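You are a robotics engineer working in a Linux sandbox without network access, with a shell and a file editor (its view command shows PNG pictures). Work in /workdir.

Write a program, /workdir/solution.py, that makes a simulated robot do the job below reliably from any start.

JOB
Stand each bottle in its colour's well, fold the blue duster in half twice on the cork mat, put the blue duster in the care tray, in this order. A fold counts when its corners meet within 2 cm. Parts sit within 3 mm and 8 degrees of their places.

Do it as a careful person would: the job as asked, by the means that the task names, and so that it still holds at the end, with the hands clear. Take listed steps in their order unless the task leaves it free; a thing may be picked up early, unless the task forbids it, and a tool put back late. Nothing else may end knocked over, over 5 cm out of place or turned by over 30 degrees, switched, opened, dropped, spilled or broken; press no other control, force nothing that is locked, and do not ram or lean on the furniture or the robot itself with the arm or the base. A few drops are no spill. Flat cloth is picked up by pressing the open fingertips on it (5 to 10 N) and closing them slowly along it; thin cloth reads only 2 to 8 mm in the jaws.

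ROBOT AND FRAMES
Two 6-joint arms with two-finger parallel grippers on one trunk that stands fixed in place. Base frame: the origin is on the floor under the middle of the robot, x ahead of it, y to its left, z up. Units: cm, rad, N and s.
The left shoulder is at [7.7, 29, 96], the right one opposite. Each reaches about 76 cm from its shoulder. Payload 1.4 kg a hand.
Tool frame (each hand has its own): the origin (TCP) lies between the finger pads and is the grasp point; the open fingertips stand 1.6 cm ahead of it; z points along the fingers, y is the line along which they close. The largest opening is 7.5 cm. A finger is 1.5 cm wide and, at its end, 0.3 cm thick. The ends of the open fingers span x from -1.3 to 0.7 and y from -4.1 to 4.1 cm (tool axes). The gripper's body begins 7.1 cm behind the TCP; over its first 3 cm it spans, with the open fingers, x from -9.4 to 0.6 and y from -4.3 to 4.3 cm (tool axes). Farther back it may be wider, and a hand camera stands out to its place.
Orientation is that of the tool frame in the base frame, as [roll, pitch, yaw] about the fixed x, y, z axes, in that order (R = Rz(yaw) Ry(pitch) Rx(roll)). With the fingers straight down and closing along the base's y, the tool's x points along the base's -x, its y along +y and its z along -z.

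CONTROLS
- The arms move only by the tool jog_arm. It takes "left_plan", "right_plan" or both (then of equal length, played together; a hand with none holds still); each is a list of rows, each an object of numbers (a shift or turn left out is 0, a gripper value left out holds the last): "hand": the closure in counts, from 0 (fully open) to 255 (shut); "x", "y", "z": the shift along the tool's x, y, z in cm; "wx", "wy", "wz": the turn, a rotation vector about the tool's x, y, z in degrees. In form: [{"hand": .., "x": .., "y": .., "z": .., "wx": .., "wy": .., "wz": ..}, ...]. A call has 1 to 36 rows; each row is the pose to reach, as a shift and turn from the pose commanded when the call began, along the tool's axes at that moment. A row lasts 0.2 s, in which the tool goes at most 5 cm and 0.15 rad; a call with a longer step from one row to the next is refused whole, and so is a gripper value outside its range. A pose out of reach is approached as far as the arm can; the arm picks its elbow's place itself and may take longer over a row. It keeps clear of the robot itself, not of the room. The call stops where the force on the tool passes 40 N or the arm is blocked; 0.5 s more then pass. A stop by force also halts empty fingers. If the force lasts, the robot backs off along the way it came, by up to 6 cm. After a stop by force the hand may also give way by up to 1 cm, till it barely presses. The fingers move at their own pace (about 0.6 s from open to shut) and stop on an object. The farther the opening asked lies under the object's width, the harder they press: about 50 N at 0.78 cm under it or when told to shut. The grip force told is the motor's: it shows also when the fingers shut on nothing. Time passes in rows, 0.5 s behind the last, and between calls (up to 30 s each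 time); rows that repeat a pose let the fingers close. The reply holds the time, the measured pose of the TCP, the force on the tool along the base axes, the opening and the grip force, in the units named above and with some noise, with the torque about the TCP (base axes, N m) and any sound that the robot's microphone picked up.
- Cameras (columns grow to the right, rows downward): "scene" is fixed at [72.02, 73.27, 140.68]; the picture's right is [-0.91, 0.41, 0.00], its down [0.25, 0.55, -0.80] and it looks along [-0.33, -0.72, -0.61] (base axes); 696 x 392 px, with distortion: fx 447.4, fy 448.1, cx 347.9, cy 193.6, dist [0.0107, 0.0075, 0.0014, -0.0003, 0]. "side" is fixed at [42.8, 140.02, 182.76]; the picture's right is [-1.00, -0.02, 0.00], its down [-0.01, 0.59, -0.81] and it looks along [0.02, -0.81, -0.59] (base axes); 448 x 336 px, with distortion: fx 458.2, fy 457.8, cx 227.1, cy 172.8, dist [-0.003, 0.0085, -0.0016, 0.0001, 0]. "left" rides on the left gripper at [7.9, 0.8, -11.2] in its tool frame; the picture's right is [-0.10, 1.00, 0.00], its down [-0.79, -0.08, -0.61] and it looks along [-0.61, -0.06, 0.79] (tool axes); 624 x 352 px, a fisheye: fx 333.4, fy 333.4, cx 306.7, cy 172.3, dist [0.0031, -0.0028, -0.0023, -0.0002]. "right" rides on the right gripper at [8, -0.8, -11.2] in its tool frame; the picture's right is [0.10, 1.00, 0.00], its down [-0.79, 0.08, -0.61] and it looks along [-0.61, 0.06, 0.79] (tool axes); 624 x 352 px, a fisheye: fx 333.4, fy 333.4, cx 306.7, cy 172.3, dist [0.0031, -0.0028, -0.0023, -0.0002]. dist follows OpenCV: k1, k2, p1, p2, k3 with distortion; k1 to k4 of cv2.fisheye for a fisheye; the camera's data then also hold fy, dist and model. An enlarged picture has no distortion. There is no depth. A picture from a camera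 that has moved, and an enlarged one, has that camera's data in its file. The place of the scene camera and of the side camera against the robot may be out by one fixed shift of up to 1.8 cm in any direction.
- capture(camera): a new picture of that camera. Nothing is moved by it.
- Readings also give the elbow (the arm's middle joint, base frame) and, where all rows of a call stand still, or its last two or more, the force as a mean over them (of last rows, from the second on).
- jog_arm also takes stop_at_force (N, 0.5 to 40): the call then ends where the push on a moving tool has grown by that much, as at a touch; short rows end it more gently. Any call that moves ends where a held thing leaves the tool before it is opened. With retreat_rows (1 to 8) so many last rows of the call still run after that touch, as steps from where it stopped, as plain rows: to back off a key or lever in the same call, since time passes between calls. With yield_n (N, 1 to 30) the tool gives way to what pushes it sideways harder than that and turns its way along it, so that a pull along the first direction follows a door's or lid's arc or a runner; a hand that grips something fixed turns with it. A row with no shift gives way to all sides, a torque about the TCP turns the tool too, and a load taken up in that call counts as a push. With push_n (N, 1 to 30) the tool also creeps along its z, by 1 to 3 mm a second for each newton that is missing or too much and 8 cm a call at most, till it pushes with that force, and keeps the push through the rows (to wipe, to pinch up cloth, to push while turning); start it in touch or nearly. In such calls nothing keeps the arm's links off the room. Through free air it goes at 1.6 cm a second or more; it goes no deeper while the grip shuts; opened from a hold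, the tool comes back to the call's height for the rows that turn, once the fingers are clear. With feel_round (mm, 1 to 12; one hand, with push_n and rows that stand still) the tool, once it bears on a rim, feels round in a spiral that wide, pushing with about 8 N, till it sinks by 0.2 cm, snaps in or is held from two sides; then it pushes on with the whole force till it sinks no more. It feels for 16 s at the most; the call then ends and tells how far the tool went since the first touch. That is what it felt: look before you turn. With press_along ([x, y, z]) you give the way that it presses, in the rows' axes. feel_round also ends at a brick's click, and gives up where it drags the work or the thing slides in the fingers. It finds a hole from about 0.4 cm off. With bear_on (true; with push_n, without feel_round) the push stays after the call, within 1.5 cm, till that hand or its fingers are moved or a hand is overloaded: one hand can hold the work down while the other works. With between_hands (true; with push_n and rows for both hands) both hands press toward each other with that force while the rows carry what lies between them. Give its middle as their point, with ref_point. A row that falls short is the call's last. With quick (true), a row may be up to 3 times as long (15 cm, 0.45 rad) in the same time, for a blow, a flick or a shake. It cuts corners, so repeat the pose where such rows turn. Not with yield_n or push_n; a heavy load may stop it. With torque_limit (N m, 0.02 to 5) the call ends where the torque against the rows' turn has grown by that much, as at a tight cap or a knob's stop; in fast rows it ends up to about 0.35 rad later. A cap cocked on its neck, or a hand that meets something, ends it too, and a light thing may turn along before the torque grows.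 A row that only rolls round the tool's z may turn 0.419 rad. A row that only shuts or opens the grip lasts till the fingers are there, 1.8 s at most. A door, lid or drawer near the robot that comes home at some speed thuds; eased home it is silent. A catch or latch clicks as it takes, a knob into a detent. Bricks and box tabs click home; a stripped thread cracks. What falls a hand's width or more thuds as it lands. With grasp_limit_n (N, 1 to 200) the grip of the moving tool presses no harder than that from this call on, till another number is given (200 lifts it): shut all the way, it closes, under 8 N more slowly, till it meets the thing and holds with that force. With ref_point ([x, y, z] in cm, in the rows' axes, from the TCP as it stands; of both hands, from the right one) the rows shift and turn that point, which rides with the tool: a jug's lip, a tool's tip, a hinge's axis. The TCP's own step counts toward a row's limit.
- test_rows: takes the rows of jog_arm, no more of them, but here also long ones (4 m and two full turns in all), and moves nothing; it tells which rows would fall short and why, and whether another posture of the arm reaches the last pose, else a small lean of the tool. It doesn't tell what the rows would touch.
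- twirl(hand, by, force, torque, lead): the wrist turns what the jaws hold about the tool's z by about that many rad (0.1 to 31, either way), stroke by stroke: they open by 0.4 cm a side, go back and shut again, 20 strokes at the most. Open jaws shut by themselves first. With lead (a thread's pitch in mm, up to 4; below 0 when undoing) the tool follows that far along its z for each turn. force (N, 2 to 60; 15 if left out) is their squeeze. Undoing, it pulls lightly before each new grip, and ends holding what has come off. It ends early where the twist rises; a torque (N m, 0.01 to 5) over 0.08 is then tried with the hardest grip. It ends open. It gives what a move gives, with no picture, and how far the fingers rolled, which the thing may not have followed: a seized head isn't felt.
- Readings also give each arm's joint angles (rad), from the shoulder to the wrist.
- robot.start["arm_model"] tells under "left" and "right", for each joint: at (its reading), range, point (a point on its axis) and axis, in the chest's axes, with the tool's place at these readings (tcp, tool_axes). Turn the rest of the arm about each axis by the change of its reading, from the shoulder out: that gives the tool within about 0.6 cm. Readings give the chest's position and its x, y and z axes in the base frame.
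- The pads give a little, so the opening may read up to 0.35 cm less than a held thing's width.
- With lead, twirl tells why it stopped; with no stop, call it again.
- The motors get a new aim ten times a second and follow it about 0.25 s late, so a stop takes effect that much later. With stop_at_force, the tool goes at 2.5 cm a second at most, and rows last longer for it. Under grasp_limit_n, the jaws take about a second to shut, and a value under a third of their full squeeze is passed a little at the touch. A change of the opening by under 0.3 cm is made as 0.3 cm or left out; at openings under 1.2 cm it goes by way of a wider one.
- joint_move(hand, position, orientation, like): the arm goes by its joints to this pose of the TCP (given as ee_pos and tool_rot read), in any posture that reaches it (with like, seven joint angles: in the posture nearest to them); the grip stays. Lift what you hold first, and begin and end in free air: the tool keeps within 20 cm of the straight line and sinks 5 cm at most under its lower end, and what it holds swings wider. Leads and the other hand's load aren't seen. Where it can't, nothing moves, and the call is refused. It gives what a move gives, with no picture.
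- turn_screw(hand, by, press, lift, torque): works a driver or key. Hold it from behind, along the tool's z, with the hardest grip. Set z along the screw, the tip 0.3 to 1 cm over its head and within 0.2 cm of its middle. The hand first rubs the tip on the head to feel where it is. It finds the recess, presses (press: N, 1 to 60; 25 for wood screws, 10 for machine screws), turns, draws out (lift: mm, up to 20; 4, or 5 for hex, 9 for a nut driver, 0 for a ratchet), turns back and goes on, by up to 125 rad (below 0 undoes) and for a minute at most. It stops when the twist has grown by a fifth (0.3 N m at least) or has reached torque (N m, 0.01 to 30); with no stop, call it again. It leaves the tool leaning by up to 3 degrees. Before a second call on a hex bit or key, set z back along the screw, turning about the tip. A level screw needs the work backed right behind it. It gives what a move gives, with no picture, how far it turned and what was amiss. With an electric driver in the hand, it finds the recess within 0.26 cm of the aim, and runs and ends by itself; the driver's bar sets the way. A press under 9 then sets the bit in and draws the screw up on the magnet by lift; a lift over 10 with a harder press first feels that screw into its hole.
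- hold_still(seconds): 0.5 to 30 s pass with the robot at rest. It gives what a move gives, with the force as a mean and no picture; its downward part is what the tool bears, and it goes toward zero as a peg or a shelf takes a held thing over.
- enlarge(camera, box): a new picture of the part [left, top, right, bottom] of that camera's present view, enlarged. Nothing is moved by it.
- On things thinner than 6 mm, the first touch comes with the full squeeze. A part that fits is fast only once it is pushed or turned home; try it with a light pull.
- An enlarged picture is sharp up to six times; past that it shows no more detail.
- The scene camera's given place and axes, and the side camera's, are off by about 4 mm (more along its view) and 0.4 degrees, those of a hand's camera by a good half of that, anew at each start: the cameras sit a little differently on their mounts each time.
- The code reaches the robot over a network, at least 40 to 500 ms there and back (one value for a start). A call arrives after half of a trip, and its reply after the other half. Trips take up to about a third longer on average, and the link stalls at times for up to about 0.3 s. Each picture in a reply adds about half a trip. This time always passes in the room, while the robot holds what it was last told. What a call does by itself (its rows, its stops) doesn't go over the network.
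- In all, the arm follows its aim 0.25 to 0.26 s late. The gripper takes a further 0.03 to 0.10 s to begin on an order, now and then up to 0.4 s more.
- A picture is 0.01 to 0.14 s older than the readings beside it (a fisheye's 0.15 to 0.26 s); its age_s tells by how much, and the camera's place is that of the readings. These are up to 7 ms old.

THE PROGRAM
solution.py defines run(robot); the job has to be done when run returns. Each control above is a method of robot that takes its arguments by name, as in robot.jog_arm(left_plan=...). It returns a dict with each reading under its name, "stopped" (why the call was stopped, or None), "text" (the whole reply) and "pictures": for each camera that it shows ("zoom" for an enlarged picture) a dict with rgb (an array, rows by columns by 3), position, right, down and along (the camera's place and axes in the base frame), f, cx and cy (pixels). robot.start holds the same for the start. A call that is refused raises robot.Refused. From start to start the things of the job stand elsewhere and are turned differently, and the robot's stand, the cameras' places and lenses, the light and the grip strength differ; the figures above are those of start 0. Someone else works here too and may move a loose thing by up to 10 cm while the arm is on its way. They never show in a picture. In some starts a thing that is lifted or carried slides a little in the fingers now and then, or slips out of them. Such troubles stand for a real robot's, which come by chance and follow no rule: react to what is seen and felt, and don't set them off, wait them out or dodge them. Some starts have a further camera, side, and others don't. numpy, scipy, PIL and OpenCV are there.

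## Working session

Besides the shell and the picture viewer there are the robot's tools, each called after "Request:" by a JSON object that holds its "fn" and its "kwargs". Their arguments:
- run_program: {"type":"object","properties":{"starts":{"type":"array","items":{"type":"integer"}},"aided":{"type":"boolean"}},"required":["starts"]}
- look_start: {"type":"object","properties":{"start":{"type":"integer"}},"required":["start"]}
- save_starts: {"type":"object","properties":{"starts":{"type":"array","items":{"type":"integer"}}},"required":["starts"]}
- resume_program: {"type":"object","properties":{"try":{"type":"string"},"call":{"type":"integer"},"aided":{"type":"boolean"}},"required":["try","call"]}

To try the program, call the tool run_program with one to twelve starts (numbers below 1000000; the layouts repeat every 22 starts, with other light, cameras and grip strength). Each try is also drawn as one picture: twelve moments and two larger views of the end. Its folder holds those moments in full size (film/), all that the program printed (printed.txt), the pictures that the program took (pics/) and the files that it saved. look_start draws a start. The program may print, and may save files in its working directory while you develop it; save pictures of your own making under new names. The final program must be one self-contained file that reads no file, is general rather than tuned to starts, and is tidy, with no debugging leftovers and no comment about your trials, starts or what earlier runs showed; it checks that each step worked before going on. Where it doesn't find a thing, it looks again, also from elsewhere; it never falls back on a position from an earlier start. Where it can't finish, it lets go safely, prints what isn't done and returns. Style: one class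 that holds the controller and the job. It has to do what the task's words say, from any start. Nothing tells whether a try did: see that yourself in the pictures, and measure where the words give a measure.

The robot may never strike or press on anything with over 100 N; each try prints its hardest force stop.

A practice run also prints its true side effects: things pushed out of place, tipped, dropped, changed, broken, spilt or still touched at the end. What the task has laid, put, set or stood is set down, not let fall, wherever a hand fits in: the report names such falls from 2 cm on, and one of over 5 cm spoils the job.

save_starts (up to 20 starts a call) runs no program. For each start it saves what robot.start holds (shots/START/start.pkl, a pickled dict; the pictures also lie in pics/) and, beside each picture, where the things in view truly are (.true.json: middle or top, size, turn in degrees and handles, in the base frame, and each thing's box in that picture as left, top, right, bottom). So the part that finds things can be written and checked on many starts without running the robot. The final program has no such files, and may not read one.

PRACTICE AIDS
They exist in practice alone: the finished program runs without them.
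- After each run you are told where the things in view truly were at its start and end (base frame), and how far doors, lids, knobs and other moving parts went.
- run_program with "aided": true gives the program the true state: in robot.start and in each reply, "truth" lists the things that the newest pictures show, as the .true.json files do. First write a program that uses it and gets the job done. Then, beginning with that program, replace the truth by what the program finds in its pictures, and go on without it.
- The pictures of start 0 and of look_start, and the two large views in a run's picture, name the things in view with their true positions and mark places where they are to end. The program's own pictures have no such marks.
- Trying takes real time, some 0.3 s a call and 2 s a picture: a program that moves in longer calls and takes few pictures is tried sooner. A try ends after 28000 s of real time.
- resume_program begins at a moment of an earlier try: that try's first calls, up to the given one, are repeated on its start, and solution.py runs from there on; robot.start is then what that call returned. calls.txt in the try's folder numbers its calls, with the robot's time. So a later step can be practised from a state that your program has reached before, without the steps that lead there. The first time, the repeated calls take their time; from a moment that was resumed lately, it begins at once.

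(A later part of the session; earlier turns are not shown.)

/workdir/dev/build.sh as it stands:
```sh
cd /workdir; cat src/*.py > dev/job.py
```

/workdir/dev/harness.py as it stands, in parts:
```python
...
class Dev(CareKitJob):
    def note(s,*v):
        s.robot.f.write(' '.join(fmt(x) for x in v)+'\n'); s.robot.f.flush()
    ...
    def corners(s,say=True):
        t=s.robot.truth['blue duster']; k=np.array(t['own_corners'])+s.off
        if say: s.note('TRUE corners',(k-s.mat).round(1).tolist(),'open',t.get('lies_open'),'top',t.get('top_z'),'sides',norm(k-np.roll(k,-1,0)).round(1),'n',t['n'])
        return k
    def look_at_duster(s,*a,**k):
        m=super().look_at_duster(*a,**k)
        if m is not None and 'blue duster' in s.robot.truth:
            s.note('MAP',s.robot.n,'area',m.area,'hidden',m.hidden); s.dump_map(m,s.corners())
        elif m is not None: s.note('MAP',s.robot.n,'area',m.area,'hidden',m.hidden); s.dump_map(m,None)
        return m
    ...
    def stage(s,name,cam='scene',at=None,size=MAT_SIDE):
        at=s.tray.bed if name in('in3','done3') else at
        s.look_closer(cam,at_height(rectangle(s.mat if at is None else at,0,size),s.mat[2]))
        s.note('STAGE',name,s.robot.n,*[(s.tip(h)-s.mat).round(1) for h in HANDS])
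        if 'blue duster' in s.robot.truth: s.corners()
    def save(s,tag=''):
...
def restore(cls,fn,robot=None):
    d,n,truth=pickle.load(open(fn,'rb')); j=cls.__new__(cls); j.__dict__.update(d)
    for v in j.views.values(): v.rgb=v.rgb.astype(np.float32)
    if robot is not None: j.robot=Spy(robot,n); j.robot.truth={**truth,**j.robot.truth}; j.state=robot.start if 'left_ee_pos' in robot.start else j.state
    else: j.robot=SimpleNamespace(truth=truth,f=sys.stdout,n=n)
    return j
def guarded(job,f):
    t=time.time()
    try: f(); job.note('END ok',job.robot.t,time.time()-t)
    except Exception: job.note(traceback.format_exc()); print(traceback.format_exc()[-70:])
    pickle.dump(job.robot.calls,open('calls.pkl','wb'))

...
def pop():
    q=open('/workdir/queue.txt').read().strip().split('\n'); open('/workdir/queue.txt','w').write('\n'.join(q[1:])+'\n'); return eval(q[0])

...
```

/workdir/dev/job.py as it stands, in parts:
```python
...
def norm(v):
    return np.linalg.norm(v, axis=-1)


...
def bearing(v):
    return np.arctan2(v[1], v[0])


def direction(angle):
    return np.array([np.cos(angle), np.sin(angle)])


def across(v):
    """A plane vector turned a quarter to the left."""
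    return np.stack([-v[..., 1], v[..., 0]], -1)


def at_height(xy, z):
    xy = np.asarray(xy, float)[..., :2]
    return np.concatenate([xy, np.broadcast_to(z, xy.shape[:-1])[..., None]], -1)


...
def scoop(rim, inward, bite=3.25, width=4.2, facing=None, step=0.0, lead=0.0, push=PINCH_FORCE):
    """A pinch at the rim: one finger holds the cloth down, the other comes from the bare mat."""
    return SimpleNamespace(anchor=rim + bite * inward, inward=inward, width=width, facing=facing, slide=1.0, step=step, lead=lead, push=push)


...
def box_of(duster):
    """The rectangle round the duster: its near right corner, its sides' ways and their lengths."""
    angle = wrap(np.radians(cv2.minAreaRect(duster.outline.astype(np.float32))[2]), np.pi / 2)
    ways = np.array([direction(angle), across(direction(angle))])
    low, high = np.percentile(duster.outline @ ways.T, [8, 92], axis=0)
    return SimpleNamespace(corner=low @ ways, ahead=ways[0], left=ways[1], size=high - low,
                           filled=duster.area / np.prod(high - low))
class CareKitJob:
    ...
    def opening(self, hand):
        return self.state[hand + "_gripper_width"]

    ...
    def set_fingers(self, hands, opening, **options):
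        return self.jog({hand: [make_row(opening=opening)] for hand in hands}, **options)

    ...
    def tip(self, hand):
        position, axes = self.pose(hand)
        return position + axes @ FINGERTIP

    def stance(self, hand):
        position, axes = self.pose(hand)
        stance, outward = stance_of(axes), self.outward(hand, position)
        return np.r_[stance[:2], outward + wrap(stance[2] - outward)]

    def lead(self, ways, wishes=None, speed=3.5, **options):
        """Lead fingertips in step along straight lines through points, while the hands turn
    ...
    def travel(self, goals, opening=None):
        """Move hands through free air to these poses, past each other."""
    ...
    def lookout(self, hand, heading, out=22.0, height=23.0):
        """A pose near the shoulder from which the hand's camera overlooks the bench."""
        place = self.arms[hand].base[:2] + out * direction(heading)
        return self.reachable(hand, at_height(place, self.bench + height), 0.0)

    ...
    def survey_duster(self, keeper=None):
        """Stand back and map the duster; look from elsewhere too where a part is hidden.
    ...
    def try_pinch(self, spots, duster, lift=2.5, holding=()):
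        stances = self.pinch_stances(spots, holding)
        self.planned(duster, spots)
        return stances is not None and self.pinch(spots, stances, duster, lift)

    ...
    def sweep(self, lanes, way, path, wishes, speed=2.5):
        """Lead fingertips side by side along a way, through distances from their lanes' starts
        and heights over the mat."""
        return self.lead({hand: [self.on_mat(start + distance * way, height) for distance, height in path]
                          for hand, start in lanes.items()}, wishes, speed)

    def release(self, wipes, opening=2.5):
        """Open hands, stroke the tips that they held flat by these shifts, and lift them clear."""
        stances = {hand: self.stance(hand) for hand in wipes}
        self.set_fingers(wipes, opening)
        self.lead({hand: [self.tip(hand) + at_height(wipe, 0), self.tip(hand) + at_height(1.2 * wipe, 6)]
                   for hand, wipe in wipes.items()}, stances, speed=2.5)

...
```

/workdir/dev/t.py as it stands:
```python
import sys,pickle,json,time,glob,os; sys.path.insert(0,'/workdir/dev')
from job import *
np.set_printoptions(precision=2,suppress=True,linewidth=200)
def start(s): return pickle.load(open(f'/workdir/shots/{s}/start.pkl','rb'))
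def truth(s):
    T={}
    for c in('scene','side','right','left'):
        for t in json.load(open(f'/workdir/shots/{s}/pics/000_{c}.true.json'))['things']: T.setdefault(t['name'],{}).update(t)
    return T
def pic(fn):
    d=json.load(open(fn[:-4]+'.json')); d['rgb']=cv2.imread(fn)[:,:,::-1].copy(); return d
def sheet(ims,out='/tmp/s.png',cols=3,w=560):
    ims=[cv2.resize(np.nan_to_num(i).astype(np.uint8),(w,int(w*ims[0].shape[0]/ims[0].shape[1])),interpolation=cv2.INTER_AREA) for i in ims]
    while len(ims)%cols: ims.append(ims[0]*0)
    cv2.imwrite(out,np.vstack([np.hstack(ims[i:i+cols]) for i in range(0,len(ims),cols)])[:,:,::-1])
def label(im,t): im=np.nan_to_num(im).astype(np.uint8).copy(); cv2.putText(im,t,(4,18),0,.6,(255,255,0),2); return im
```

```bash
cd /workdir; cat src/10_geom.py
```

```text
# ---------------------------------------------------------------- geometry

def norm(v):
    return np.linalg.norm(v, axis=-1)


def unit(v):
    v = np.asarray(v, float)
    return v / (norm(v)[..., None] + 1e-12)


def turn(vector):
    """Rotation matrix of a rotation vector."""
    return cv2.Rodrigues(np.asarray(vector, float))[0]


def turn_vector(matrix):
    return Rotation.from_matrix(matrix).as_rotvec()


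def wrap(angle, period=2 * np.pi):
    return (angle + period / 2) % period - period / 2


def bearing(v):
    return np.arctan2(v[1], v[0])


def direction(angle):
    return np.array([np.cos(angle), np.sin(angle)])


def across(v):
    """A plane vector turned a quarter to the left."""
    return np.stack([-v[..., 1], v[..., 0]], -1)


def at_height(xy, z):
    xy = np.asarray(xy, float)[..., :2]
    return np.concatenate([xy, np.broadcast_to(z, xy.shape[:-1])[..., None]], -1)


def rectangle(centre, yaw, size):
    """Corners of a rectangle in the plane, counter-clockwise."""
    return centre[:2] + (SQUARE * size) @ turn(UP * yaw)[:2, :2].T


def tool_axes(heading, tilt, roll=0.0):
    """Fingers leaning by `tilt` from straight down toward `heading`, rolled about themselves."""
    return turn(UP * heading) @ turn([0, -tilt, 0]) @ DOWN @ turn(UP * roll)


def stance_axes(stance):
    """Tool axes of a stance: the lean of the fingers along x and y, and the way the hand faces."""
    return turn([stance[1], -stance[0], 0]) @ turn(UP * stance[2]) @ DOWN


def stance_of(axes):
    lean = unit(axes[:2, 2]) * np.arccos(np.clip(-axes[2, 2], -1, 1))
    return np.r_[lean, bearing(turn([-lean[1], lean[0], 0]) @ -axes[:, 0])]


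def upright(facing, lean=0.0):
    """The stance with both fingertips level that faces this way and leans that way too."""
    return np.r_[lean * direction(facing), facing]


def gaps_between(first, second):
    """For each ball of one body, its least gap to the balls of another."""
    return (norm(first[0][:, None] - second[0]) - second[1]).min(1) - first[1]


def make_row(shift=(0, 0, 0), spin=(0, 0, 0), opening=None):
    row = dict(zip(("x", "y", "z", "wx", "wy", "wz"), np.r_[shift, np.degrees(spin)].tolist()))
    if opening is not None:
        row["hand"] = int(round(255 * (1 - opening / FULL_OPENING)))
    return row


# ---------------------------------------------------------------- kinematics

def arm_geometry(model, chest):
    """Link lengths and joint conventions of an arm, from the robot's own model."""
    used = [0, 1, 3, 4, 5, 6]
    point, axis = np.array(model["point"])[used] + chest, unit(np.array(model["axis"])[used])
    tcp, axes = np.array(model["tcp"]) + chest, np.array(model["tool_axes"]).T
    wrist = point[4] + axis[4] * ((point[5] - point[4]) @ axis[4])
    arm = SimpleNamespace(
        point=point, axis=axis, tcp=tcp, axes=Rotation.from_matrix(axes).as_matrix(),
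        at=np.array(model["at"])[used], range=np.array(model["range"])[used],
        base=at_height(point[0], point[1, 2]), shoulder=norm(point[1, :2] - point[0, :2]),
        links=norm(np.diff([*point[1:4], wrist], axis=0)), hand=axes.T @ (tcp - wrist))
    arm.sign = np.sign([axis[0, 2], 1, 1, 1, axis[4] @ np.cross(axes[:, 2], axis[1]),
                        axis[5] @ axes[:, 2]])
    arm.zero = arm.at - arm.sign * link_angles(arm, tcp, axes)[0]
    return arm


def link_angles(arm, position, axes):
    """Closed-form angles of the six links for a tool pose, and the reach that is left."""
    upper, fore, last = arm.links
    wrist = position - axes @ arm.hand - arm.base
    heading = bearing(wrist)
    cos, sin = np.cos(heading), np.sin(heading)
    x, z = (np.array([[cos, sin, 0], [-sin, cos, 0], [0, 0, 1]]) @ axes).T[::2]
    pitch = np.arctan2(z[0], z[2]) % (2 * np.pi)
    out = np.hypot(*wrist[:2]) - arm.shoulder - last * np.sin(pitch)
    rise = wrist[2] - last * np.cos(pitch)
    span = np.hypot(out, rise)
    elbow = np.arccos(np.clip((span ** 2 - upper ** 2 - fore ** 2) / (2 * upper * fore), -1, 1))
    shoulder = np.arctan2(out, rise) - np.arctan2(fore * np.sin(elbow),
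                                                  upper + fore * np.cos(elbow))
    roll = np.arctan2(-x[1], (x[0] * z[2] - x[2] * z[0]))
    angles = [heading, shoulder, elbow, pitch - shoulder - elbow,
              np.arcsin(np.clip(z[1], -1, 1)), -roll]
    return np.array(angles), upper + fore - span


def inverse(arm, position, axes):
    """Joint readings for a tool pose, and how far they stay from each limit (below 0: beyond)."""
    angles, reach = link_angles(arm, position, axes)
    joints = arm.zero + arm.sign * angles
    return joints, np.append(np.minimum(joints - arm.range[:, 0], arm.range[:, 1] - joints), reach / 8)


def forward(arm, joints):
    """Tool position and axes for joint readings, and a point on each joint's axis."""
    axes, shift, points = np.eye(3), np.zeros(3), []
    for point, axis, angle in zip(arm.point, arm.axis, joints - arm.at):
        points.append(axes @ point + shift)
        axes = axes @ turn(axis * angle)
        shift = points[-1] - axes @ point
    return axes @ arm.tcp + shift, axes @ arm.axes, np.array(points)


def arm_corners(arm, position, axes):
    """Centres and radii of the balls by which an arm meets the other one."""
    angles, wrist = link_angles(arm, position, axes)[0], position - axes @ arm.hand
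    forearm = turn(UP * angles[0]) @ turn([0, angles[1] + angles[2], 0])
    pitched = forearm @ turn([0, angles[3], 0])
    frames = ((position, axes), (wrist, pitched @ turn([-angles[4], 0, 0])), (wrist, pitched),
              (wrist - arm.links[2] * pitched[:, 2], forearm))
    return (np.concatenate([origin + balls[:, :3] @ turned.T
                            for (origin, turned), balls in zip(frames, ARM_CORNERS)]),
            np.concatenate(ARM_CORNERS)[:, 3])


def true_pose(arm, error, position, axes):
    """Where the tool really is when it reads this pose."""
    joints = inverse(arm, position, axes)[0]
    read_position, read_axes, points = forward(arm, joints)
    lever = (points[4, :2] - points[1:4, :2]) @ unit(points[4, :2] - arm.base[:2])
    sag = np.r_[0, error[6:9] * lever / [40, 25, 7], 0, 0]
    bent_position, bent_axes, _ = forward(arm, joints + error[:6] + sag)
    lean = turn(error[12:15])
    position = bent_position + position - read_position
    return (arm.base + error[9:12] + lean @ (position - arm.base),
            lean @ bent_axes @ read_axes.T @ axes)


def read_pose(arm, error, position, axes):
    """The pose that the tool reads when it really is at this one."""
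    guess = position, axes
    for _ in range(3):
        real = true_pose(arm, error, *guess)
        guess = guess[0] + position - real[0], axes @ real[1].T @ guess[1]
    return guess


# ---------------------------------------------------------------- pictures

def project(view, points):
    """Pixels of world points; those behind the camera come out far off the picture."""
    local = (np.asarray(points, float) - view.position) @ view.axes
    k = view.dist
    if view.fisheye:
        radius = norm(local[..., :2]) + 1e-9
        angle = np.arctan2(radius, local[..., 2])
        flat = local[..., :2] * (angle * np.polyval([*k[3::-1], 1], angle ** 2) / radius)[..., None]
    else:
        x, y = np.moveaxis(local[..., :2] / np.maximum(local[..., 2:], 1e-3), -1, 0).clip(-3, 3)
        square = x * x + y * y
        gain = np.polyval([k[4], k[1], k[0], 1], square)
        flat = np.stack([x * gain + 2 * k[2] * x * y + k[3] * (square + 2 * x * x),
                         y * gain + 2 * k[3] * x * y + k[2] * (square + 2 * y * y)], -1)
    return np.where(local[..., 2:] > 0.1, flat * view.focal + view.centre, -1e4)


def sight_lines(view, pixels):
    """Unit rays through pixels, in the camera's own axes."""
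    flat = ((np.asarray(pixels, float) - view.centre) / view.focal).reshape(-1, 1, 2)
    undistort = cv2.fisheye.undistortPoints if view.fisheye else cv2.undistortPoints
    return unit(at_height(undistort(flat, np.eye(3), view.dist)[:, 0], 1.0))


def back_project(view, pixels, z):
    """World points at height z that are seen at these pixels."""
    rays = sight_lines(view, pixels) @ view.axes.T
    return view.position + rays * ((z - view.position[2]) / rays[:, 2])[:, None]


def sample(image, pixels):
    """Values of a float picture at a grid of pixels; NaN outside it."""
    return cv2.remap(image, pixels.astype(np.float32), None, cv2.INTER_LINEAR,
                     borderMode=cv2.BORDER_CONSTANT, borderValue=(np.nan,) * 3)


def plane_grid(centre, half, step):
    """World x, y of the cells of a square map; the column is x and the row is y."""
    ticks = np.arange(-half, half + step / 2, step)
    return np.stack(np.meshgrid(ticks, ticks), -1) + centre[:2]


def warmth(rgb):
    """High for cork, about zero for the bench, and well below zero for the duster."""
    return (rgb[..., 0] - rgb[..., 2]) / (rgb.sum(-1) + 12)


def shows_colour(rgb, colour):
    """Which values of a white-balanced picture have this colour."""
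    rgb = np.nan_to_num(rgb)
    top = rgb.max(-1) + 4
    redder, greener = (rgb[..., 0] - rgb[..., 1]) / top, (rgb[..., 1] - rgb[..., 2]) / top
    if colour == "red":
        return (redder - greener > 0.33) & (top > 35)
    if colour == "yellow":
        return (greener > 0.35) & (redder > 0.05) & (redder < greener - 0.1) & (top > 60)
    return (redder < -0.15) & (greener > 0.15) & (top > 30)


def bottle_rim(view, foot, axis):
    """Points on the outline of a bottle's foot, label and cap in a picture, and points inside."""
    offset = view.position - foot
    toward = unit(offset - axis * (offset @ axis))
    side = np.cross(axis, toward)
    rim, inside = [], []
    for radius, (low, high) in ((BOTTLE_RADIUS - 0.02, (0.1, LABEL_SPAN[0])),
                                (BOTTLE_RADIUS, LABEL_SPAN), (CAP_RADIUS, CAP_SPAN)):
        def surface(angle, z):
            return foot + z * axis + radius * (np.cos(angle) * toward + np.sin(angle) * side)

        top_shows = radius == CAP_RADIUS and offset @ axis > high
        for angle in np.linspace(-0.9, 0.9, 7):
            for point, inward in ((surface(angle, low), axis),
                                  (surface(angle + np.pi * top_shows, high), -axis)):
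                rim.append(point)
                inside.append(point + 0.1 * inward)
        grazing = np.arccos(min(radius / (offset @ toward), 1))
        for sign, z in itertools.product((-1, 1), np.arange(low + 0.3, high, 0.4)):
            rim.append(surface(sign * grazing, z))
            inside.append(rim[-1] - 0.1 * sign * side)
    return np.array(rim), np.array(inside)


def match_bottle(colour, views, feet, axis):
    """Among a grid of feet, the one where a bottle with this axis matches the pictures best, and
    its score in each of them (up to 1)."""
    scores = []
    for view in views:
        has, offset = shows_colour(view.rgb, colour).astype(np.float32), view.position - feet
        toward = unit(offset - (offset @ axis)[..., None] * axis) * BOTTLE_RADIUS
        side = np.cross(axis, toward)

        def share(*offsets):
            return np.nan_to_num(np.mean([sample(has, project(view, feet + offset)) for offset in offsets], 0))

        label = share(*(0.75 * toward + 0.65 * k * side + z * axis for k in (-1, 1) for z in (3.0, 5.0, 6.9)))
        cap = share(*(0.35 * k * side + z * axis for k in (-1, 1) for z in (9.3, 10.6)))
        blank = share(toward + 1.5 * axis, toward + 8.0 * axis,
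                      *(k * side + z * axis for k, z in ((1.4, 4), (-1.4, 4), (1, 10.5), (-1, 10.5))))
        scores.append(np.maximum(0.7 * label + 0.3 * cap - blank, 0))
    best = cv2.GaussianBlur(sum(scores), (0, 0), 1).argmax()
    return feet.reshape(-1, 3)[best], np.array([score.flat[best] for score in scores])


def ring_rim(view, centre, axis):
    """Points on both rims of a well's ring, and points inside its colour."""
    spokes = at_height(direction(np.arange(0, 2 * np.pi, 0.13)).T, 0)
    inner, outer = RING_RADII
    return (centre + np.r_[inner * spokes, outer * spokes],
            centre + np.r_[(inner + 0.1) * spokes, (outer - 0.1) * spokes])


def blank_out(view, points):
    """Mark the part of a picture that lies between these points as unknown."""
    pixels = project(view, points.reshape(-1, 3))
    pixels = pixels[pixels[:, 0] > -1e3]
    if len(pixels) > 2:
        cv2.fillConvexPoly(view.rgb, cv2.convexHull(pixels.round().astype(np.int32)), (np.nan,) * 3)


def fit_rims(colour, views, rims, origin, axis, spread):
    """Fit a bottle or a ring to pictures; `spread` is the doubt in x, y, z and its lean.

    Returns its origin, its axis and the share of its rims that fits."""
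    def placed(x):
        spin, pivot = turn(x[3:] * spread[3]), BOTTLE_GRASP_HEIGHT * axis
        return origin + x[:3] * spread[:3] + pivot - spin @ pivot, spin

    def misfit(x):
        base, spin = placed(x)
        return np.concatenate([x] + [
            np.arcsinh(((project(view, base + rim @ spin.T) - pixels) * inward).sum(1) / 0.7)
            for view, rim, pixels, inward in seen])

    x = np.zeros(6)
    for reach, sought in ((0.9, colour), (0.5, colour), (0.4, None), (0.25, None), (0.15, None)):
        base, spin = placed(x)
        seen, count = [], 0
        for view in views:
            rim, inside = rims(view, base, spin @ axis)
            pixels_per_cm = view.focal[0] / norm(view.position - rim.mean(0))
            found, pixels, inward = rim_edges(view, sought, rim, inside,
                                              max(2.0, reach * pixels_per_cm))
            seen.append((view, (rim[found] - base) @ spin, pixels[found], inward[found]))
            count += len(rim)
        fit = least_squares(misfit, x, max_nfev=15)
        x = fit.x
    base, spin = placed(x)
    return base, spin @ axis, (abs(fit.fun[6:]) < 1.5).sum() / count


def rim_edges(view, colour, rim, inside, reach):
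    """Edges near rim points, of a colour or else of any kind: which were found, the pixels and
    the ways along which they were sought."""
    pixels = project(view, rim)
    inward = unit(project(view, inside) - pixels)
    steps = np.arange(-reach - 2, reach + 2.1, 0.5)
    strips = sum(sample(view.rgb, (pixels + k * across(inward))[:, None]
                        + steps[:, None] * inward[:, None]) for k in (-1, 0, 1)) / 3
    contrast = np.nan_to_num(norm(strips[:, 6:-2] ** 0.5 - strips[:, 2:-6] ** 0.5))
    if colour:
        has = shows_colour(strips, colour)
        contrast *= has[:, 8:] & ~has[:, :-8]
    best = (contrast * np.exp(-(steps[4:-4] / reach) ** 2 / 2)).argmax(1)
    peak = contrast[np.arange(len(rim)), best]
    weight = np.maximum(contrast - 0.7 * peak[:, None], 0)
    weight *= abs(steps[4:-4] - steps[4:-4][best, None]) < 2.1
    shift = weight @ steps[4:-4] / (weight.sum(1) + 1e-9)
    return peak > 1.0, pixels + shift[:, None] * inward, inward


def mat_edge_rays(view, corners, reach):
    """Rays to the mat's rim, sought within `reach` pixels of where it is expected.

    Returns the rays in the camera's axes and, for each, the two ends of its edge."""
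    image = cv2.GaussianBlur(view.rgb, (0, 0), 0.8)
    steps = np.arange(-reach - 5, reach + 5.1, 0.5)
    found, ends = [], []
    for side in range(4):
        first, second = corners[side], corners[(side + 1) % 4]
        inward = at_height(across(unit(second - first)), 0)
        points = first + np.linspace(0.03, 0.97, 36)[:, None] * (second - first)
        pixels = project(view, points)
        normal = across(unit(project(view, points + 0.1 * unit(second - first)) - pixels))
        normal *= np.sign(((project(view, points + 0.1 * inward) - pixels) * normal).sum(1))[:, None]
        strips = np.nan_to_num(sample(image, pixels[:, None] + steps[:, None] * normal[:, None]))
        warm, light = warmth(strips), strips.sum(-1)
        outer, inner = np.s_[:, :-14], np.s_[:, 14:]
        ratio = light[outer] / (light[inner] + 1)
        plausible = ((light[inner] > 100) & (ratio > 0.6) & (ratio < 1.7)
                     & (abs(warm[outer]) < 0.13) & (warm[inner] > 0.1) & (warm[inner] < 0.4))
        rise = (warm[inner] - warm[outer]) * plausible
        for row, best in enumerate(rise.argmax(1)):
            if rise[row, best] > 0.11 and 3 <= best < rise.shape[1] - 3:
                window = np.s_[best - 3:best + 18]
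                slope = np.diff(warm[row, window])
                slope = np.maximum(slope - 0.2 * slope.max(), 0)
                shift = slope @ (steps[window][1:] - 0.25) / slope.sum()
                found.append(pixels[row] + shift * normal[row])
                flank_shows = (view.position - first) @ inward < 0
                ends.append(np.array([first, second]) - UP * MAT_THICKNESS * flank_shows / 2)
    if len(found) < 12:
        return None
    return sight_lines(view, found), np.array(ends)


def edge_misfit(position, axes, rays, ends):
    """How far rays pass from their edges, in thousandths of a rad."""
    planes = unit(np.cross(ends[:, 0] - position, ends[:, 1] - position))
    return 1000 * ((rays @ axes.T) * planes).sum(1)
```

```bash
cd /workdir; cat src/40_bottles.py
```

```text
    # ------------------------------------------------------------ bottles and wells

    def search_well(self, colour, views, centre, half, step):
        """The best match of a coloured ring at the tray's height, and how much of it shows."""
        grid = at_height(plane_grid(centre, half + 4, step), self.bench + TRAY_HEIGHT)
        radius = norm(plane_grid(np.zeros(2), 4, step))
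        ring = (radius > RING_RADII[0]) & (radius < RING_RADII[1])
        around = ~ring & (radius > 1.2) & (radius < 3.6)
        template = (ring / ring.sum() - around / around.sum()).astype(np.float32)
        scores = [cv2.filter2D(shows_colour(sample(view.rgb, project(view, grid)), colour)
                               .astype(np.float32), -1, template) for view in views]
        best = np.argmax(sum(np.maximum(score, 0) for score in scores))
        return grid.reshape(-1, 3)[best], max(score.flat[best] for score in scores)

    def find_well(self, colour, views):
        """Look for a well's ring and note its place. Tells whether it was seen."""
        place, score = self.search_well(colour, views, self.mat - [0, 20, 0], 45, 0.25)
        if score > 0.25:
            self.wells[colour] = self.search_well(colour, views, place, 0.5, 0.05)[0]
        return score > 0.25

    def search_fallen(self, colour, views):
        """The foot and the axis of the best match of a lying bottle, and its scores."""
        grid = at_height(plane_grid(self.mat - [0, 20, 0], 45, 0.3), self.bench + 3)
        shares = sum(shows_colour(sample(view.rgb, project(view, grid)), colour) * 1.0 for view in views)
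        label = self.ground(grid.reshape(-1, 3)[ndimage.uniform_filter(shares, 11).argmax()])
        matches = []
        for axis in at_height(direction(np.arange(0, 2 * np.pi, 0.15)).T, 0):
            feet = at_height(plane_grid(label - np.mean(LABEL_SPAN) * axis, 3, 0.3), label[2] + BOTTLE_RADIUS)
            matches.append((*match_bottle(colour, views, feet, axis), axis))
        return max(matches, key=lambda match: match[1].sum())

    def find_bottle(self, colour, views):
        """Look for a bottle and note where it stands or lies. Tells whether it was seen."""
        feet = at_height(plane_grid(self.mat - [0, 20, 0], 42, 0.3), self.bench + TRAY_FLOOR / 2)
        foot, scores = match_bottle(colour, views, feet, UP)
        self.lying.pop(colour, None)
        if colour in self.dropped:
            end, lying_scores, axis = self.search_fallen(colour, views)
            self.note("fallen?", scores, lying_scores, foot, end, axis)
            if lying_scores.sum() > scores.sum() and lying_scores.max() > 0.45:
                end, axis, _ = fit_rims(colour, views, bottle_rim, end, axis, [0.6, 0.6, 0.2, 0.08])
                self.lying[colour] = end, unit(axis * [1, 1, 0])
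                self.bottles.pop(colour, None)
                return True
        if scores.max() > 0.45:
            foot = at_height(foot, self.bench + TRAY_FLOOR) if colour in self.seated else self.ground(foot)
            self.bottles[colour] = fit_rims(colour, views, bottle_rim, foot, UP, [0.6, 0.6, 0.2, 1e-3])[0]
        return scores.max() > 0.45

    def find_tray(self, views):
        """Find the wells, by their rings or the bottles in them, and from these the tray.

        Tells whether all were seen."""
        for colour in COLOURS:
            if not (self.find_bottle if colour in self.seated else self.find_well)(colour, views):
                return False
            if colour in self.seated:
                self.wells[colour] = at_height(self.bottles[colour], self.bench + TRAY_HEIGHT)
        rings = np.array(list(self.wells.values()))[:, :2]
        middle = rings.mean(0)
        if norm(rings - middle).max() > 9:
            return False
        away = across(np.linalg.svd(rings - middle)[2][0])
        away *= np.sign(away @ middle)
        self.tray = SimpleNamespace(middle=middle - WELLS_FROM_TRAY_MIDDLE * away,
                                    bed=middle - WELLS_FROM_TRAY_BED * away, yaw=bearing(away))
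        return True

    def find_kit(self, views, held=None):
        """Find the tray and the bottles. Tells whether all were seen."""
        loose = [colour for colour in COLOURS if colour not in self.seated and colour != held]
        return self.find_tray(views) and all(self.find_bottle(colour, views) for colour in loose)

    def seek_kit(self):
        """Look for bottles and tray, from more and more places till all are found."""
        for heading in (None, 0.3, -0.1, 0.7):
            if heading is not None:
                self.travel({"right": self.lookout("right", heading)}, FULL_OPENING)
            if norm(self.views["right"].tool[0] - self.reading("right")[0]) > 0.5:
                self.look("right")
            if self.find_kit([*map(self.look, self.fixed), self.views["right"]]):
                return
        raise Unfinished("a bottle or its well was not found")

    def room(self, pose, opening, colour):
        """Least gap between the right hand and all but one bottle, less for want of reach."""
        gap = self.clearance(*self.body("right", pose, opening), ignore=colour)
        return min(gap, 1.5) + 20 * min(self.margin("right", pose) - 0.12, 0)

    def best_hold(self, colour, foot, tilt):
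        """The roomiest pose of this lean round a bottle standing at `foot`, and its merit."""
        point, options = foot + BOTTLE_GRASP_HEIGHT * UP, []
        for aside in (0, 0.2, -0.2, 0.4, -0.4, 0.65, -0.65, 1.0, -1.0):
            axes = tool_axes(self.outward("right", point) + aside, tilt)
            places = point, point + CARRY_HEIGHT * UP, point - STAND_OFF * axes[:, 2]
            room = min(self.room((place, axes), BOTTLE_OPENING, colour) for place in places)
            options.append((room - 0.5 * abs(aside), (point, axes)))
        return max(options, key=lambda option: option[0])

    def plan_bottle(self, colour):
        """The best lean to take a bottle and to stand it in its well, and its merit."""
        feet = self.bottles[colour], at_height(self.wells[colour], self.bench + TRAY_FLOOR)
        steepest = FLATTEST_HOLD if self.past_rim(feet[0]) > 0 else 1.1
        return max((min(self.best_hold(colour, foot, tilt)[0] for foot in feet) - 0.4 * abs(tilt - 0.45)
                    - 0.5 * (tilt > FLATTEST_HOLD), tilt) for tilt in np.arange(0.05, steepest, 0.1))

    def take_bottle(self, colour, tilt):
        """Come up to a bottle, look again, and grip it. Tells whether it is held."""
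        point, axes = self.best_hold(colour, self.bottles[colour], tilt)[1]
        self.travel({"right": (point - STAND_OFF * axes[:, 2], axes)}, BOTTLE_OPENING)
        expected, view = self.bottles[colour], self.look("right")
        self.find_bottle(colour, [view])
        found = self.bottles.get(colour, expected)
        if found is expected or norm(found - expected) > 1.5:
            self.stand_back(colour)
            return False
        point = self.ground(found) + BOTTLE_GRASP_HEIGHT * UP
        if self.move({"right": [(point, axes)]}, speed=2.5) is None:
            self.settle({"right": (point, axes)}, 0.25)
            self.set_fingers(["right"], 0, grasp_limit_n=BOTTLE_GRIP)
            if self.holds_bottle():
                del self.bottles[colour]
                up = self.pose("right")[1][2]
                self.grip = -BOTTLE_GRASP_HEIGHT * up, up
                return True
        self.let_go_of_bottle()
        self.stand_back(colour)
        return False

    def stand_back(self, colour):
        """After a mishap with a bottle, go where the hand's camera overlooks the tray."""
        self.dropped.add(colour)
        self.travel({"right": self.overlook("right", self.tray.middle)}, FULL_OPENING)

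    def holds_bottle(self):
        return abs(self.opening("right") - 2 * BOTTLE_RADIUS) < 0.6

    def let_go_of_bottle(self, opening=BOTTLE_OPENING - 0.5):
        self.set_fingers(["right"], opening)
        self.shift("right", -STAND_OFF * self.pose("right")[1][:, 2])

    def past_rim(self, place):
        """How far a place is inside the tray's bed (above 0) or outside the tray (below 0)."""
        axes = turn(UP * self.tray.yaw)[:2, :2]
        inside = BED_SIDE / 2 - abs((place[:2] - self.tray.bed) @ axes).max()
        return max(inside, 0) - norm(np.maximum(abs((place[:2] - self.tray.middle) @ axes) - TRAY_SIZE / 2, 0))

    def watch_bottle(self, colour):
        """Note how the held bottle sits in the fingers, as its foot and its axis in tool axes."""
        view, (position, axes), fits = self.look("right"), self.pose("right"), []
        for slide in (0, 1.5, 3.0, 4.5):
            fits.append(fit_rims(colour, [view], bottle_rim,
                                 position + axes @ (self.grip[0] - slide * self.grip[1]),
                                 axes @ self.grip[1], [0.5, 0.5, 0.7, 0.06]))
            if fits[-1][2] > 0.7:
                break
        foot, axis, share = max(fits, key=lambda fit: fit[2])
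        self.grip = (foot - position) @ axes, axis @ axes
        self.note("held", self.grip[0], axis, [fit[2] for fit in fits], self.slide())

    def slide(self):
        """How far the held bottle has slid down in the fingers."""
        return -self.grip[0] @ self.grip[1] - BOTTLE_GRASP_HEIGHT

    def bottle_path(self, goal):
        """Poses that take the held bottle to this one, round what stands in the way."""
        position, axes = self.pose("right")
        start, spin = at_height(position, goal[0][2]), turn_vector(axes.T @ goal[1])
        vias = at_height(plane_grid((start + goal[0]) / 2, 12, 4), start[2]).reshape(-1, 3)
        ways = [[via] for via in sorted(vias, key=lambda p: norm(p - start) + norm(p - goal[0]))]
        for way in ways + [[place + BOTTLE_HEIGHT * UP for place in (start, goal[0])]]:
            places = np.array([start, *way, goal[0]])
            parts = np.r_[0, np.cumsum(norm(np.diff(places, axis=0)))] + 1e-6
            path = [(np.array([np.interp(part, parts, values) for values in places.T]),
                     axes @ turn(spin * part / parts[-1]))
                    for part in np.linspace(0, parts[-1], int(parts[-1] / 2.1) + 2)]
            if all(self.clearance(pose[0][None] - 2 * UP, BOTTLE_RADIUS) > 1.2
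                   and self.room(pose, 2 * BOTTLE_RADIUS, None) > 0.3 for pose in path[2:-1]):
                break
        return path

    def carry_bottle(self, colour, goal):
        """Take the held bottle to a pose, low over the bench. Wherever it could catch on the tray,
        go in short legs and look before each whether it has slid. Tells whether it is still held."""
        path = self.bottle_path(goal)
        risky = [abs(self.past_rim(position)) < BOTTLE_RADIUS + 1 for position, _ in path]
        stops = [0]
        for k in range(1, len(path)):
            if risky[k] and (len(stops) == 1 or k - stops[-1] > 1):
                stops.append(k)
        for first, last in zip(stops, stops[1:] + [len(path)]):
            before = self.slide()
            if first:
                self.watch_bottle(colour)
            leg = path[first - (first > 0 and self.slide() > before + 0.5):last]
            self.move({"right": [(position + self.slide() * UP, axes) for position, axes in leg]})
            if not self.holds_bottle():
                return False
        return True

    def sight_well(self, colour):
        """The middle of the well's ring in the last picture of the held bottle, or None."""
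        view, (position, axes) = self.views["right"], self.pose("right")
        girth = at_height(direction(np.arange(0, 2 * np.pi, 0.4)).T, 0) * (BOTTLE_RADIUS + 0.12)
        blank_out(view, np.array([position + axes @ (self.grip[0] + z * self.grip[1]) + girth
                                  for z in (0, CAP_SPAN[0])]))
        ring = self.search_well(colour, [view], self.wells[colour], 2.0, 0.1)[0]
        ring, _, share = fit_rims(colour, [view], ring_rim, ring, UP, [0.6, 0.6, 0.4, 1e-3])
        self.note("ring", ring, ring - self.wells[colour], share)
        return ring if share > 0.15 else None

    def lower_bottle(self, ring):
        """Lower the held bottle into the ring, and up again if it meets the rim. Tells if it's in."""
        axes, grip = self.pose("right")[1], self.grip
        lean = np.cross(axes @ grip[1], UP)
        axes = turn(unit(lean) * max(norm(lean) - 0.025, 0)) @ axes

        def step_to(height):
            self.move({"right": [(ring + height * UP - axes @ grip[0], axes)]}, speed=0.7)
            position, turned = self.pose("right")
            self.note("step", height, position + turned @ grip[0] - ring)
            return position + turned @ grip[0] - ring

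        off = step_to(1.4)
        for _ in range(6):
            if norm(off[:2]) < 0.15 and off[2] < 0.8 or norm(off[:2]) > 1:
                break
            off = step_to(max(min(off[2] - 0.4, 0.7), min(off[2], 0.3)))
        depth = TRAY_HEIGHT - TRAY_FLOOR
        if norm(off[:2]) < 0.5 and any(step_to(-1.0)[2] < -0.55 for _ in range(2)):
            if any(step_to(-depth - 0.1)[2] < 0.6 - depth for _ in range(2)):
                return True
        self.shift("right", (1.8 - off[2] + depth) * UP)
        return False

    def bring_bottle(self, colour, tilt, short):
        """Carry the held bottle to a place this far short of its well, and look at it there.

        Tells whether it is still held."""
        floor = at_height(self.wells[colour], self.bench + TRAY_FLOOR)
        point, axes = self.best_hold(colour, floor, tilt)[1]
        point = point + at_height(-short * direction(self.tray.yaw), CARRY_HEIGHT)
        if not self.carry_bottle(colour, (point, axes)):
            return False
        self.watch_bottle(colour)
        return True

    def seat_bottle(self, colour, tilt):
        """Carry the held bottle over the tray's floor, look whether the tray is still there, put
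        the bottle in its well and let go. Where that fails, the bottle has slid, or the hand lies
        too flat to see the well, stand it on the tray's floor to be taken anew."""
        for attempt in range(4):
            if not self.bring_bottle(colour, tilt, 12):
                break
            if tilt > FLATTEST_HOLD or self.slide() > 1.5 or attempt == 3:
                self.set_bottle_down()
                break
            self.find_kit([self.look(name) for name in self.fixed], colour)
            if not self.bring_bottle(colour, tilt, 0):
                break
            ring = self.sight_well(colour)
            if self.slide() <= 1.5 and ring is not None and self.lower_bottle(ring):
                self.let_go_of_bottle()
                foot, axis, share = fit_rims(colour, [self.look("right")], bottle_rim,
                                             self.ground(ring), UP, [0.5, 0.5, 0.7, 0.01])
                self.note("seated", foot - self.ground(ring), axis, share)
                if share > 0.3 and norm(foot - self.ground(ring)) < 1.2:
                    self.seated.add(colour)
                    self.dropped.discard(colour)
                return
            if not self.holds_bottle():
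                break
        self.let_go_of_bottle()
        self.stand_back(colour)

    def set_bottle_down(self):
        (position, axes), (foot, axis) = self.pose("right"), self.grip
        floor = self.ground(position + axes @ foot)
        axes = turn(np.cross(axes @ axis, UP)) @ axes
        for height in (1.2, -0.2):
            self.move({"right": [(floor + height * UP - axes @ foot, axes)]}, speed=1.0)

    def hold_on_cap(self, colour):
        """The roomiest pose of the fingers round the cap of a lying bottle."""
        foot, axis = self.lying[colour]
        cap, options = foot + CAP_MIDDLE * axis, []
        for tilt, aside, sign in itertools.product(np.arange(0, 0.95, 0.1), (0, 0.6, -0.6), (1, -1)):
            fingers = tool_axes(self.outward("right", cap) + aside, tilt)[:, 2]
            closing = sign * unit(np.cross(fingers, axis))
            axes = np.c_[np.cross(closing, fingers), closing, fingers]
            room = min(self.room((cap - back * fingers, axes), CAP_OPENING, None) for back in (3, STAND_OFF))
            options.append((room - tilt - 0.2 * abs(aside), (cap - 0.5 * fingers, axes)))
        return max(options, key=lambda option: option[0])[1]

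    def raise_bottle(self, colour):
        """Take a fallen bottle by its cap, lay it in the tray and tip it up onto its foot."""
        point, axes = self.hold_on_cap(colour)
        self.travel({"right": (point - STAND_OFF * axes[:, 2], axes)}, BOTTLE_OPENING)
        if self.find_bottle(colour, [self.look("right")]) and colour in self.lying:
            foot, axis = self.lying[colour]
            cap = foot + CAP_MIDDLE * axis
            if norm(cap - point) < 2.5:
                for back in (3.0, 0.5):
                    self.move({"right": [(cap - back * axes[:, 2], axes)]}, 2.0, CAP_OPENING)
                    self.settle({"right": (cap - back * axes[:, 2], axes)}, 0.25)
                self.set_fingers(["right"], 0, grasp_limit_n=BOTTLE_GRIP)
                if abs(self.opening("right") - 2 * CAP_RADIUS) < 0.6:
                    self.tip_bottle_up(axis)
                self.let_go_of_bottle(CAP_OPENING + 1)
        self.stand_back(colour)

    def tip_bottle_up(self, axis):
        """Carry a bottle that lies along this axis to the tray's floor. There, lift its cap in
        an arc about its foot, with a grip so light that it turns between the fingers."""
        start, axes = self.pose("right")
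        closing = unit(axes[:, 1] - axis * (axes[:, 1] @ axis))
        frame = np.c_[axis, closing, np.cross(axis, closing)]
        ahead = at_height(direction(self.tray.yaw), 0)
        axis = ahead * np.sign(frame[2, 2])
        axes = np.c_[axis, np.cross(UP, ahead), np.cross(axis, np.cross(UP, ahead))] @ frame.T @ axes
        heel = self.ground(self.tray.bed) - 3 * axis

        def held_at(angle, short=0.0):
            along, over = (turn(np.cross(axis, UP) * angle) @ way for way in (axis, UP))
            return heel + (CAP_MIDDLE - short) * along + BOTTLE_RADIUS * over - 0.5 * axes[:, 2], axes

        lift = (TRAY_HEIGHT + 1.5) * UP
        if not self.move({"right": [(start + lift, self.pose("right")[1]), (held_at(0)[0] + lift, axes),
                                    held_at(0.1)]}, speed=2.5):
            self.set_fingers(["right"], 0, grasp_limit_n=PIVOT_GRIP)
            self.move({"right": [held_at(angle, 0.3 * angle) for angle in np.linspace(0.2, np.pi / 2, 12)]},
                      speed=0.8)

    def stand_bottles(self):
        for _ in range(14):
            self.seek_kit()
            self.seated |= {colour for colour, foot in self.bottles.items()
                            if norm(foot[:2] - self.wells[colour][:2]) < 1.2}
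            if len(self.seated) == len(COLOURS):
                return
            if self.lying:
                self.raise_bottle(next(iter(self.lying)))
                continue
            plans = {colour: self.plan_bottle(colour) for colour in COLOURS if colour not in self.seated}
            colour = max(plans, key=lambda c: plans[c][0] - 0.02 * self.bottles[c][0])
            self.note("plans", plans)
            if self.take_bottle(colour, plans[colour][1]):
                self.seat_bottle(colour, plans[colour][1])
        raise Unfinished("a bottle could not be stood in its well")
```

```bash
cd /workdir; cat dev/ex.py; cat > dev/e3.py <<'EOF'
import sys; sys.path.insert(0,'/workdir/dev')
from harness import *
class X(Dev):
    def spread4(s,tag):
        k=s.corners(False); d=norm(k[:,None,:2]-k[None,:,:2])
        s.note('EXP',tag,(k-s.mat).round(1).tolist(),'pair d',np.sort(d[np.triu_indices(4,1)]).round(1))
    def pic(s,name,size=30,at=None,h=None):
        s.stage(name,at=s.focus if at is None else at,size=size); s.spread4(name)
        if h: s.note('EXP   tip',s.tip(h)-s.mat,np.degrees(s.stance(h)).round(),s.opening(h))
    def page(s,duster,v):
        h='left'; b=box_of(duster); mid=b.corner+b.ahead*b.size[0]*v.get('part',.5); face=bearing(b.ahead); s.focus=mid+18*b.left
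        s.note('EXP box',b.corner-s.mat[:2],b.size)
        if not s.try_pinch({h:scoop(mid,b.left,v.get('bite',3),v.get('width',4.5),face,v.get('step',.3),v.get('lead',1.2),5)},duster,1.5): s.note('EXP no pinch'); return
        s.pic('pinched',at=mid+10*b.left,h=h); lanes={h:mid+b.left*b.size[1]}; lean=v.get('lean',.9); w=lambda l:{h:np.r_[-l*b.left,face]}
        s.sweep(lanes,-b.left,[(21.5,8),(17,13)],w(0.2))
        s.sweep(lanes,-b.left,[(12.5,10.5),(8,7.5),v.get('place',(4,4))],w(lean)); s.pic('placed',h=h)
        st={h:s.stance(h)}; s.set_fingers([h],v.get('open',2.0)); s.pic('opened',h=h)
        s.lead({h:[s.tip(h)+at_height(4*b.left,v.get('rise',0)),s.tip(h)+at_height(6*b.left,7)]},st,2.5); s.duster_place=mid+22*b.left
        d=s.survey_duster(); b=box_of(d); s.note('EXP box',b.corner-s.mat[:2],b.size,b.filled); s.pic('fold2'); s.save(); return d
    def stow(s,duster,v):
        h='right'; b=box_of(duster); crease=b.corner+b.ahead*b.size[0]*v.get('part3',.5); s.focus=crease+5*b.left
        s.travel({'left':s.lookout('left',.3)})
        if not s.try_pinch({h:scoop(crease,b.left,v.get('bite3',3.2),5,bearing(b.ahead),v.get('step3',.45),v.get('lead3',1.2),5)},duster,1.5): s.note('EXP no pinch'); return
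        s.pic('pinched3',h=h); start=s.tip(h)[:2]
        s.sweep({h:start},-b.left,[(3,3),(9,6)],{h:s.stance(h)}); s.pic('lifted3',at=crease-3*b.left,h=h)
        way=-across(direction(s.tray.yaw)); w={h:np.r_[-v.get('lean3',.5)*way,s.tray.yaw]}
        s.sweep({h:s.tray.bed},way,[(-12,6),(-7.5,5),(-4,3.5),(v.get('end3',4.5),2.4)],w); s.pic('in',at=s.tray.bed,h=h)
        s.duster_place=s.tray.bed; s.release({h:v.get('wipe3',2.5)*way},3.0); s.pic('done',at=s.tray.bed)
def run(robot):
    ck,what,v=pop(); j=restore(X,'/workdir/runs/'+ck,robot); j.note('EXP',what,v)
    def f():
        d=j.look_at_duster(); j.spread4('begin')
        for w in what.split(','):
            d=getattr(j,w)(d,v)
            if d is None: break
    guarded(j,f)
EOF
sh dev/build.sh; cp dev/e3.py solution.py; cat > queue.txt <<'EOF'
('056_start11/ck179.pkl','page,stow',{})
('056_start11/ck179.pkl','page,stow',{'lean':0.6,'place':(4,3),'part':.4,'step3':.3})
EOF
ls runs/056_start11
```

```text
from t import *
import re
from callpics import fit
ims=[]
for r in sys.argv[1].split(','):
    d=glob.glob(f'/workdir/runs/{r}*')[0]; print('==',d[-11:]); L=open(d+'/log.txt').read().split('\n')
    fs=[f for f in sorted(glob.glob(d+'/pics/*.png'),key=lambda f:int(os.path.basename(f).split('_')[0])) if not os.path.basename(f).startswith('000')]
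    pics=[i for i,l in enumerate(L) if re.match(r'  #\d+ (enlarge|capture)',l)]; fs=fs[-len(pics):]
    for i,l in enumerate(L):
        if re.match(r'VARIANT|GRIP|HUNG|EXP|PINCH|pressed|stances|Trace|\w*Error',l): print(l.strip()[:170])
        elif 'STOP' in l or 'SHORT' in l: print(l.split()[0],l[max(l.find('STOP'),l.find('SHORT')):][:110].strip())
        if l.startswith('STAGE') and (len(sys.argv)<4 or l.split()[1] in sys.argv[3].split(',')): ims.append((d.split('/')[-1][:3]+' '+l.split()[1],fs[pics.index(max(p for p in pics if p<i))]))
cols=int(sys.argv[2]); w=1400//cols; asp=float(os.environ.get("A",.62))
sheet([label(fit(np.clip(pic(f)['rgb']*1.3,0,255).astype(np.uint8),w,int(w*asp)),t) for t,f in ims],cols=cols,w=w)
calls.pkl
calls.txt
ck179.pkl
film
film.png
log.txt
map157.pkl
map178.pkl
pics
printed.txt
solution.py
```

Request:
{"fn": "resume_program", "kwargs": {"try": "056_start11", "call": 179, "aided": true}}

```text
start 11: the program ran to its end; ended at 341 s after 38 calls; force stops 0; side effects: none; picture: runs/070_start11/film.png
truly, at the start (base frame, cm): polish bottle middle [67.3, -16.8, 79.4], turned 1.0 degrees; fret oil bottle middle [33.9, -12.4, 79.4], turned -151.0 degrees; cleaner bottle middle [40.3, -12.6, 79.4], turned -101.0 degrees; blue duster middle [54.0, 10.0, 76.6], its own corners [[58.5, 11.9, 74.4], [50.7, 18.8, 74.4], [58.8, 12.7, 80.2], [51.2, -2.8, 74.5]], 22% lying open; cork mat top [53.0, 12.5, 74.3], turned -90.0 degrees; care tray top [44.0, -30.0, 74.6], turned -90.0 degrees; care tray middle [47.0, -30.0, 75.5], turned -90.0 degrees
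truly, at the end (base frame, cm): polish bottle middle [58.5, -22.7, 80.0], turned -60.0 degrees; fret oil bottle middle [58.6, -30.0, 80.0], turned 179.0 degrees; cleaner bottle middle [58.6, -37.5, 80.0], turned -150.0 degrees; blue duster middle [44.1, -30.6, 75.0], its own corners [[49.3, -22.0, 74.9], [49.3, -22.0, 74.7], [50.4, -25.5, 76.5], [48.0, -22.5, 76.0]], 27% lying open; cork mat top [53.0, 12.5, 74.3], turned -90.0 degrees; care tray top [44.0, -30.0, 74.6], turned -90.0 degrees; care tray middle [47.0, -30.0, 75.5], turned -90.0 degrees; yellow plug middle [37.2, 45.2, 74.6], turned 90.0 degrees; red plug middle [42.0, 44.2, 74.6], turned 90.0 degrees; green plug middle [46.8, 47.6, 74.6], turned 90.0 degrees; white plug middle [51.6, 45.0, 74.6], turned 90.0 degrees
```

Request:
{"fn": "resume_program", "kwargs": {"try": "056_start11", "call": 179, "aided": true}}

```text
start 11: the program ran to its end; ended at 341 s after 38 calls; force stops 0; side effects: none; picture: runs/071_start11/film.png
truly, at the start (base frame, cm): polish bottle middle [67.3, -16.8, 79.4], turned 1.0 degrees; fret oil bottle middle [33.9, -12.4, 79.4], turned -151.0 degrees; cleaner bottle middle [40.3, -12.6, 79.4], turned -101.0 degrees; blue duster middle [54.0, 10.0, 76.6], its own corners [[58.5, 11.9, 74.4], [50.7, 18.8, 74.4], [58.8, 12.7, 80.2], [51.2, -2.8, 74.5]], 22% lying open; cork mat top [53.0, 12.5, 74.3], turned -90.0 degrees; care tray top [44.0, -30.0, 74.6], turned -90.0 degrees; care tray middle [47.0, -30.0, 75.5], turned -90.0 degrees
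truly, at the end (base frame, cm): polish bottle middle [58.5, -22.7, 80.0], turned -60.0 degrees; fret oil bottle middle [58.6, -30.0, 80.0], turned 179.0 degrees; cleaner bottle middle [58.6, -37.5, 80.0], turned -150.0 degrees; blue duster middle [43.9, -31.3, 75.3], its own corners [[49.2, -22.9, 74.9], [49.2, -22.8, 74.7], [50.0, -25.6, 76.1], [46.3, -23.3, 76.0]], 25% lying open; cork mat top [53.0, 12.5, 74.3], turned -90.0 degrees; care tray top [44.0, -30.0, 74.6], turned -90.0 degrees; care tray middle [47.0, -30.0, 75.5], turned -90.0 degrees; yellow plug middle [37.2, 45.2, 74.6], turned 90.0 degrees; red plug middle [42.0, 44.2, 74.6], turned 90.0 degrees; green plug middle [46.8, 47.6, 74.6], turned 90.0 degrees; white plug middle [51.6, 45.0, 74.6], turned 90.0 degrees
```

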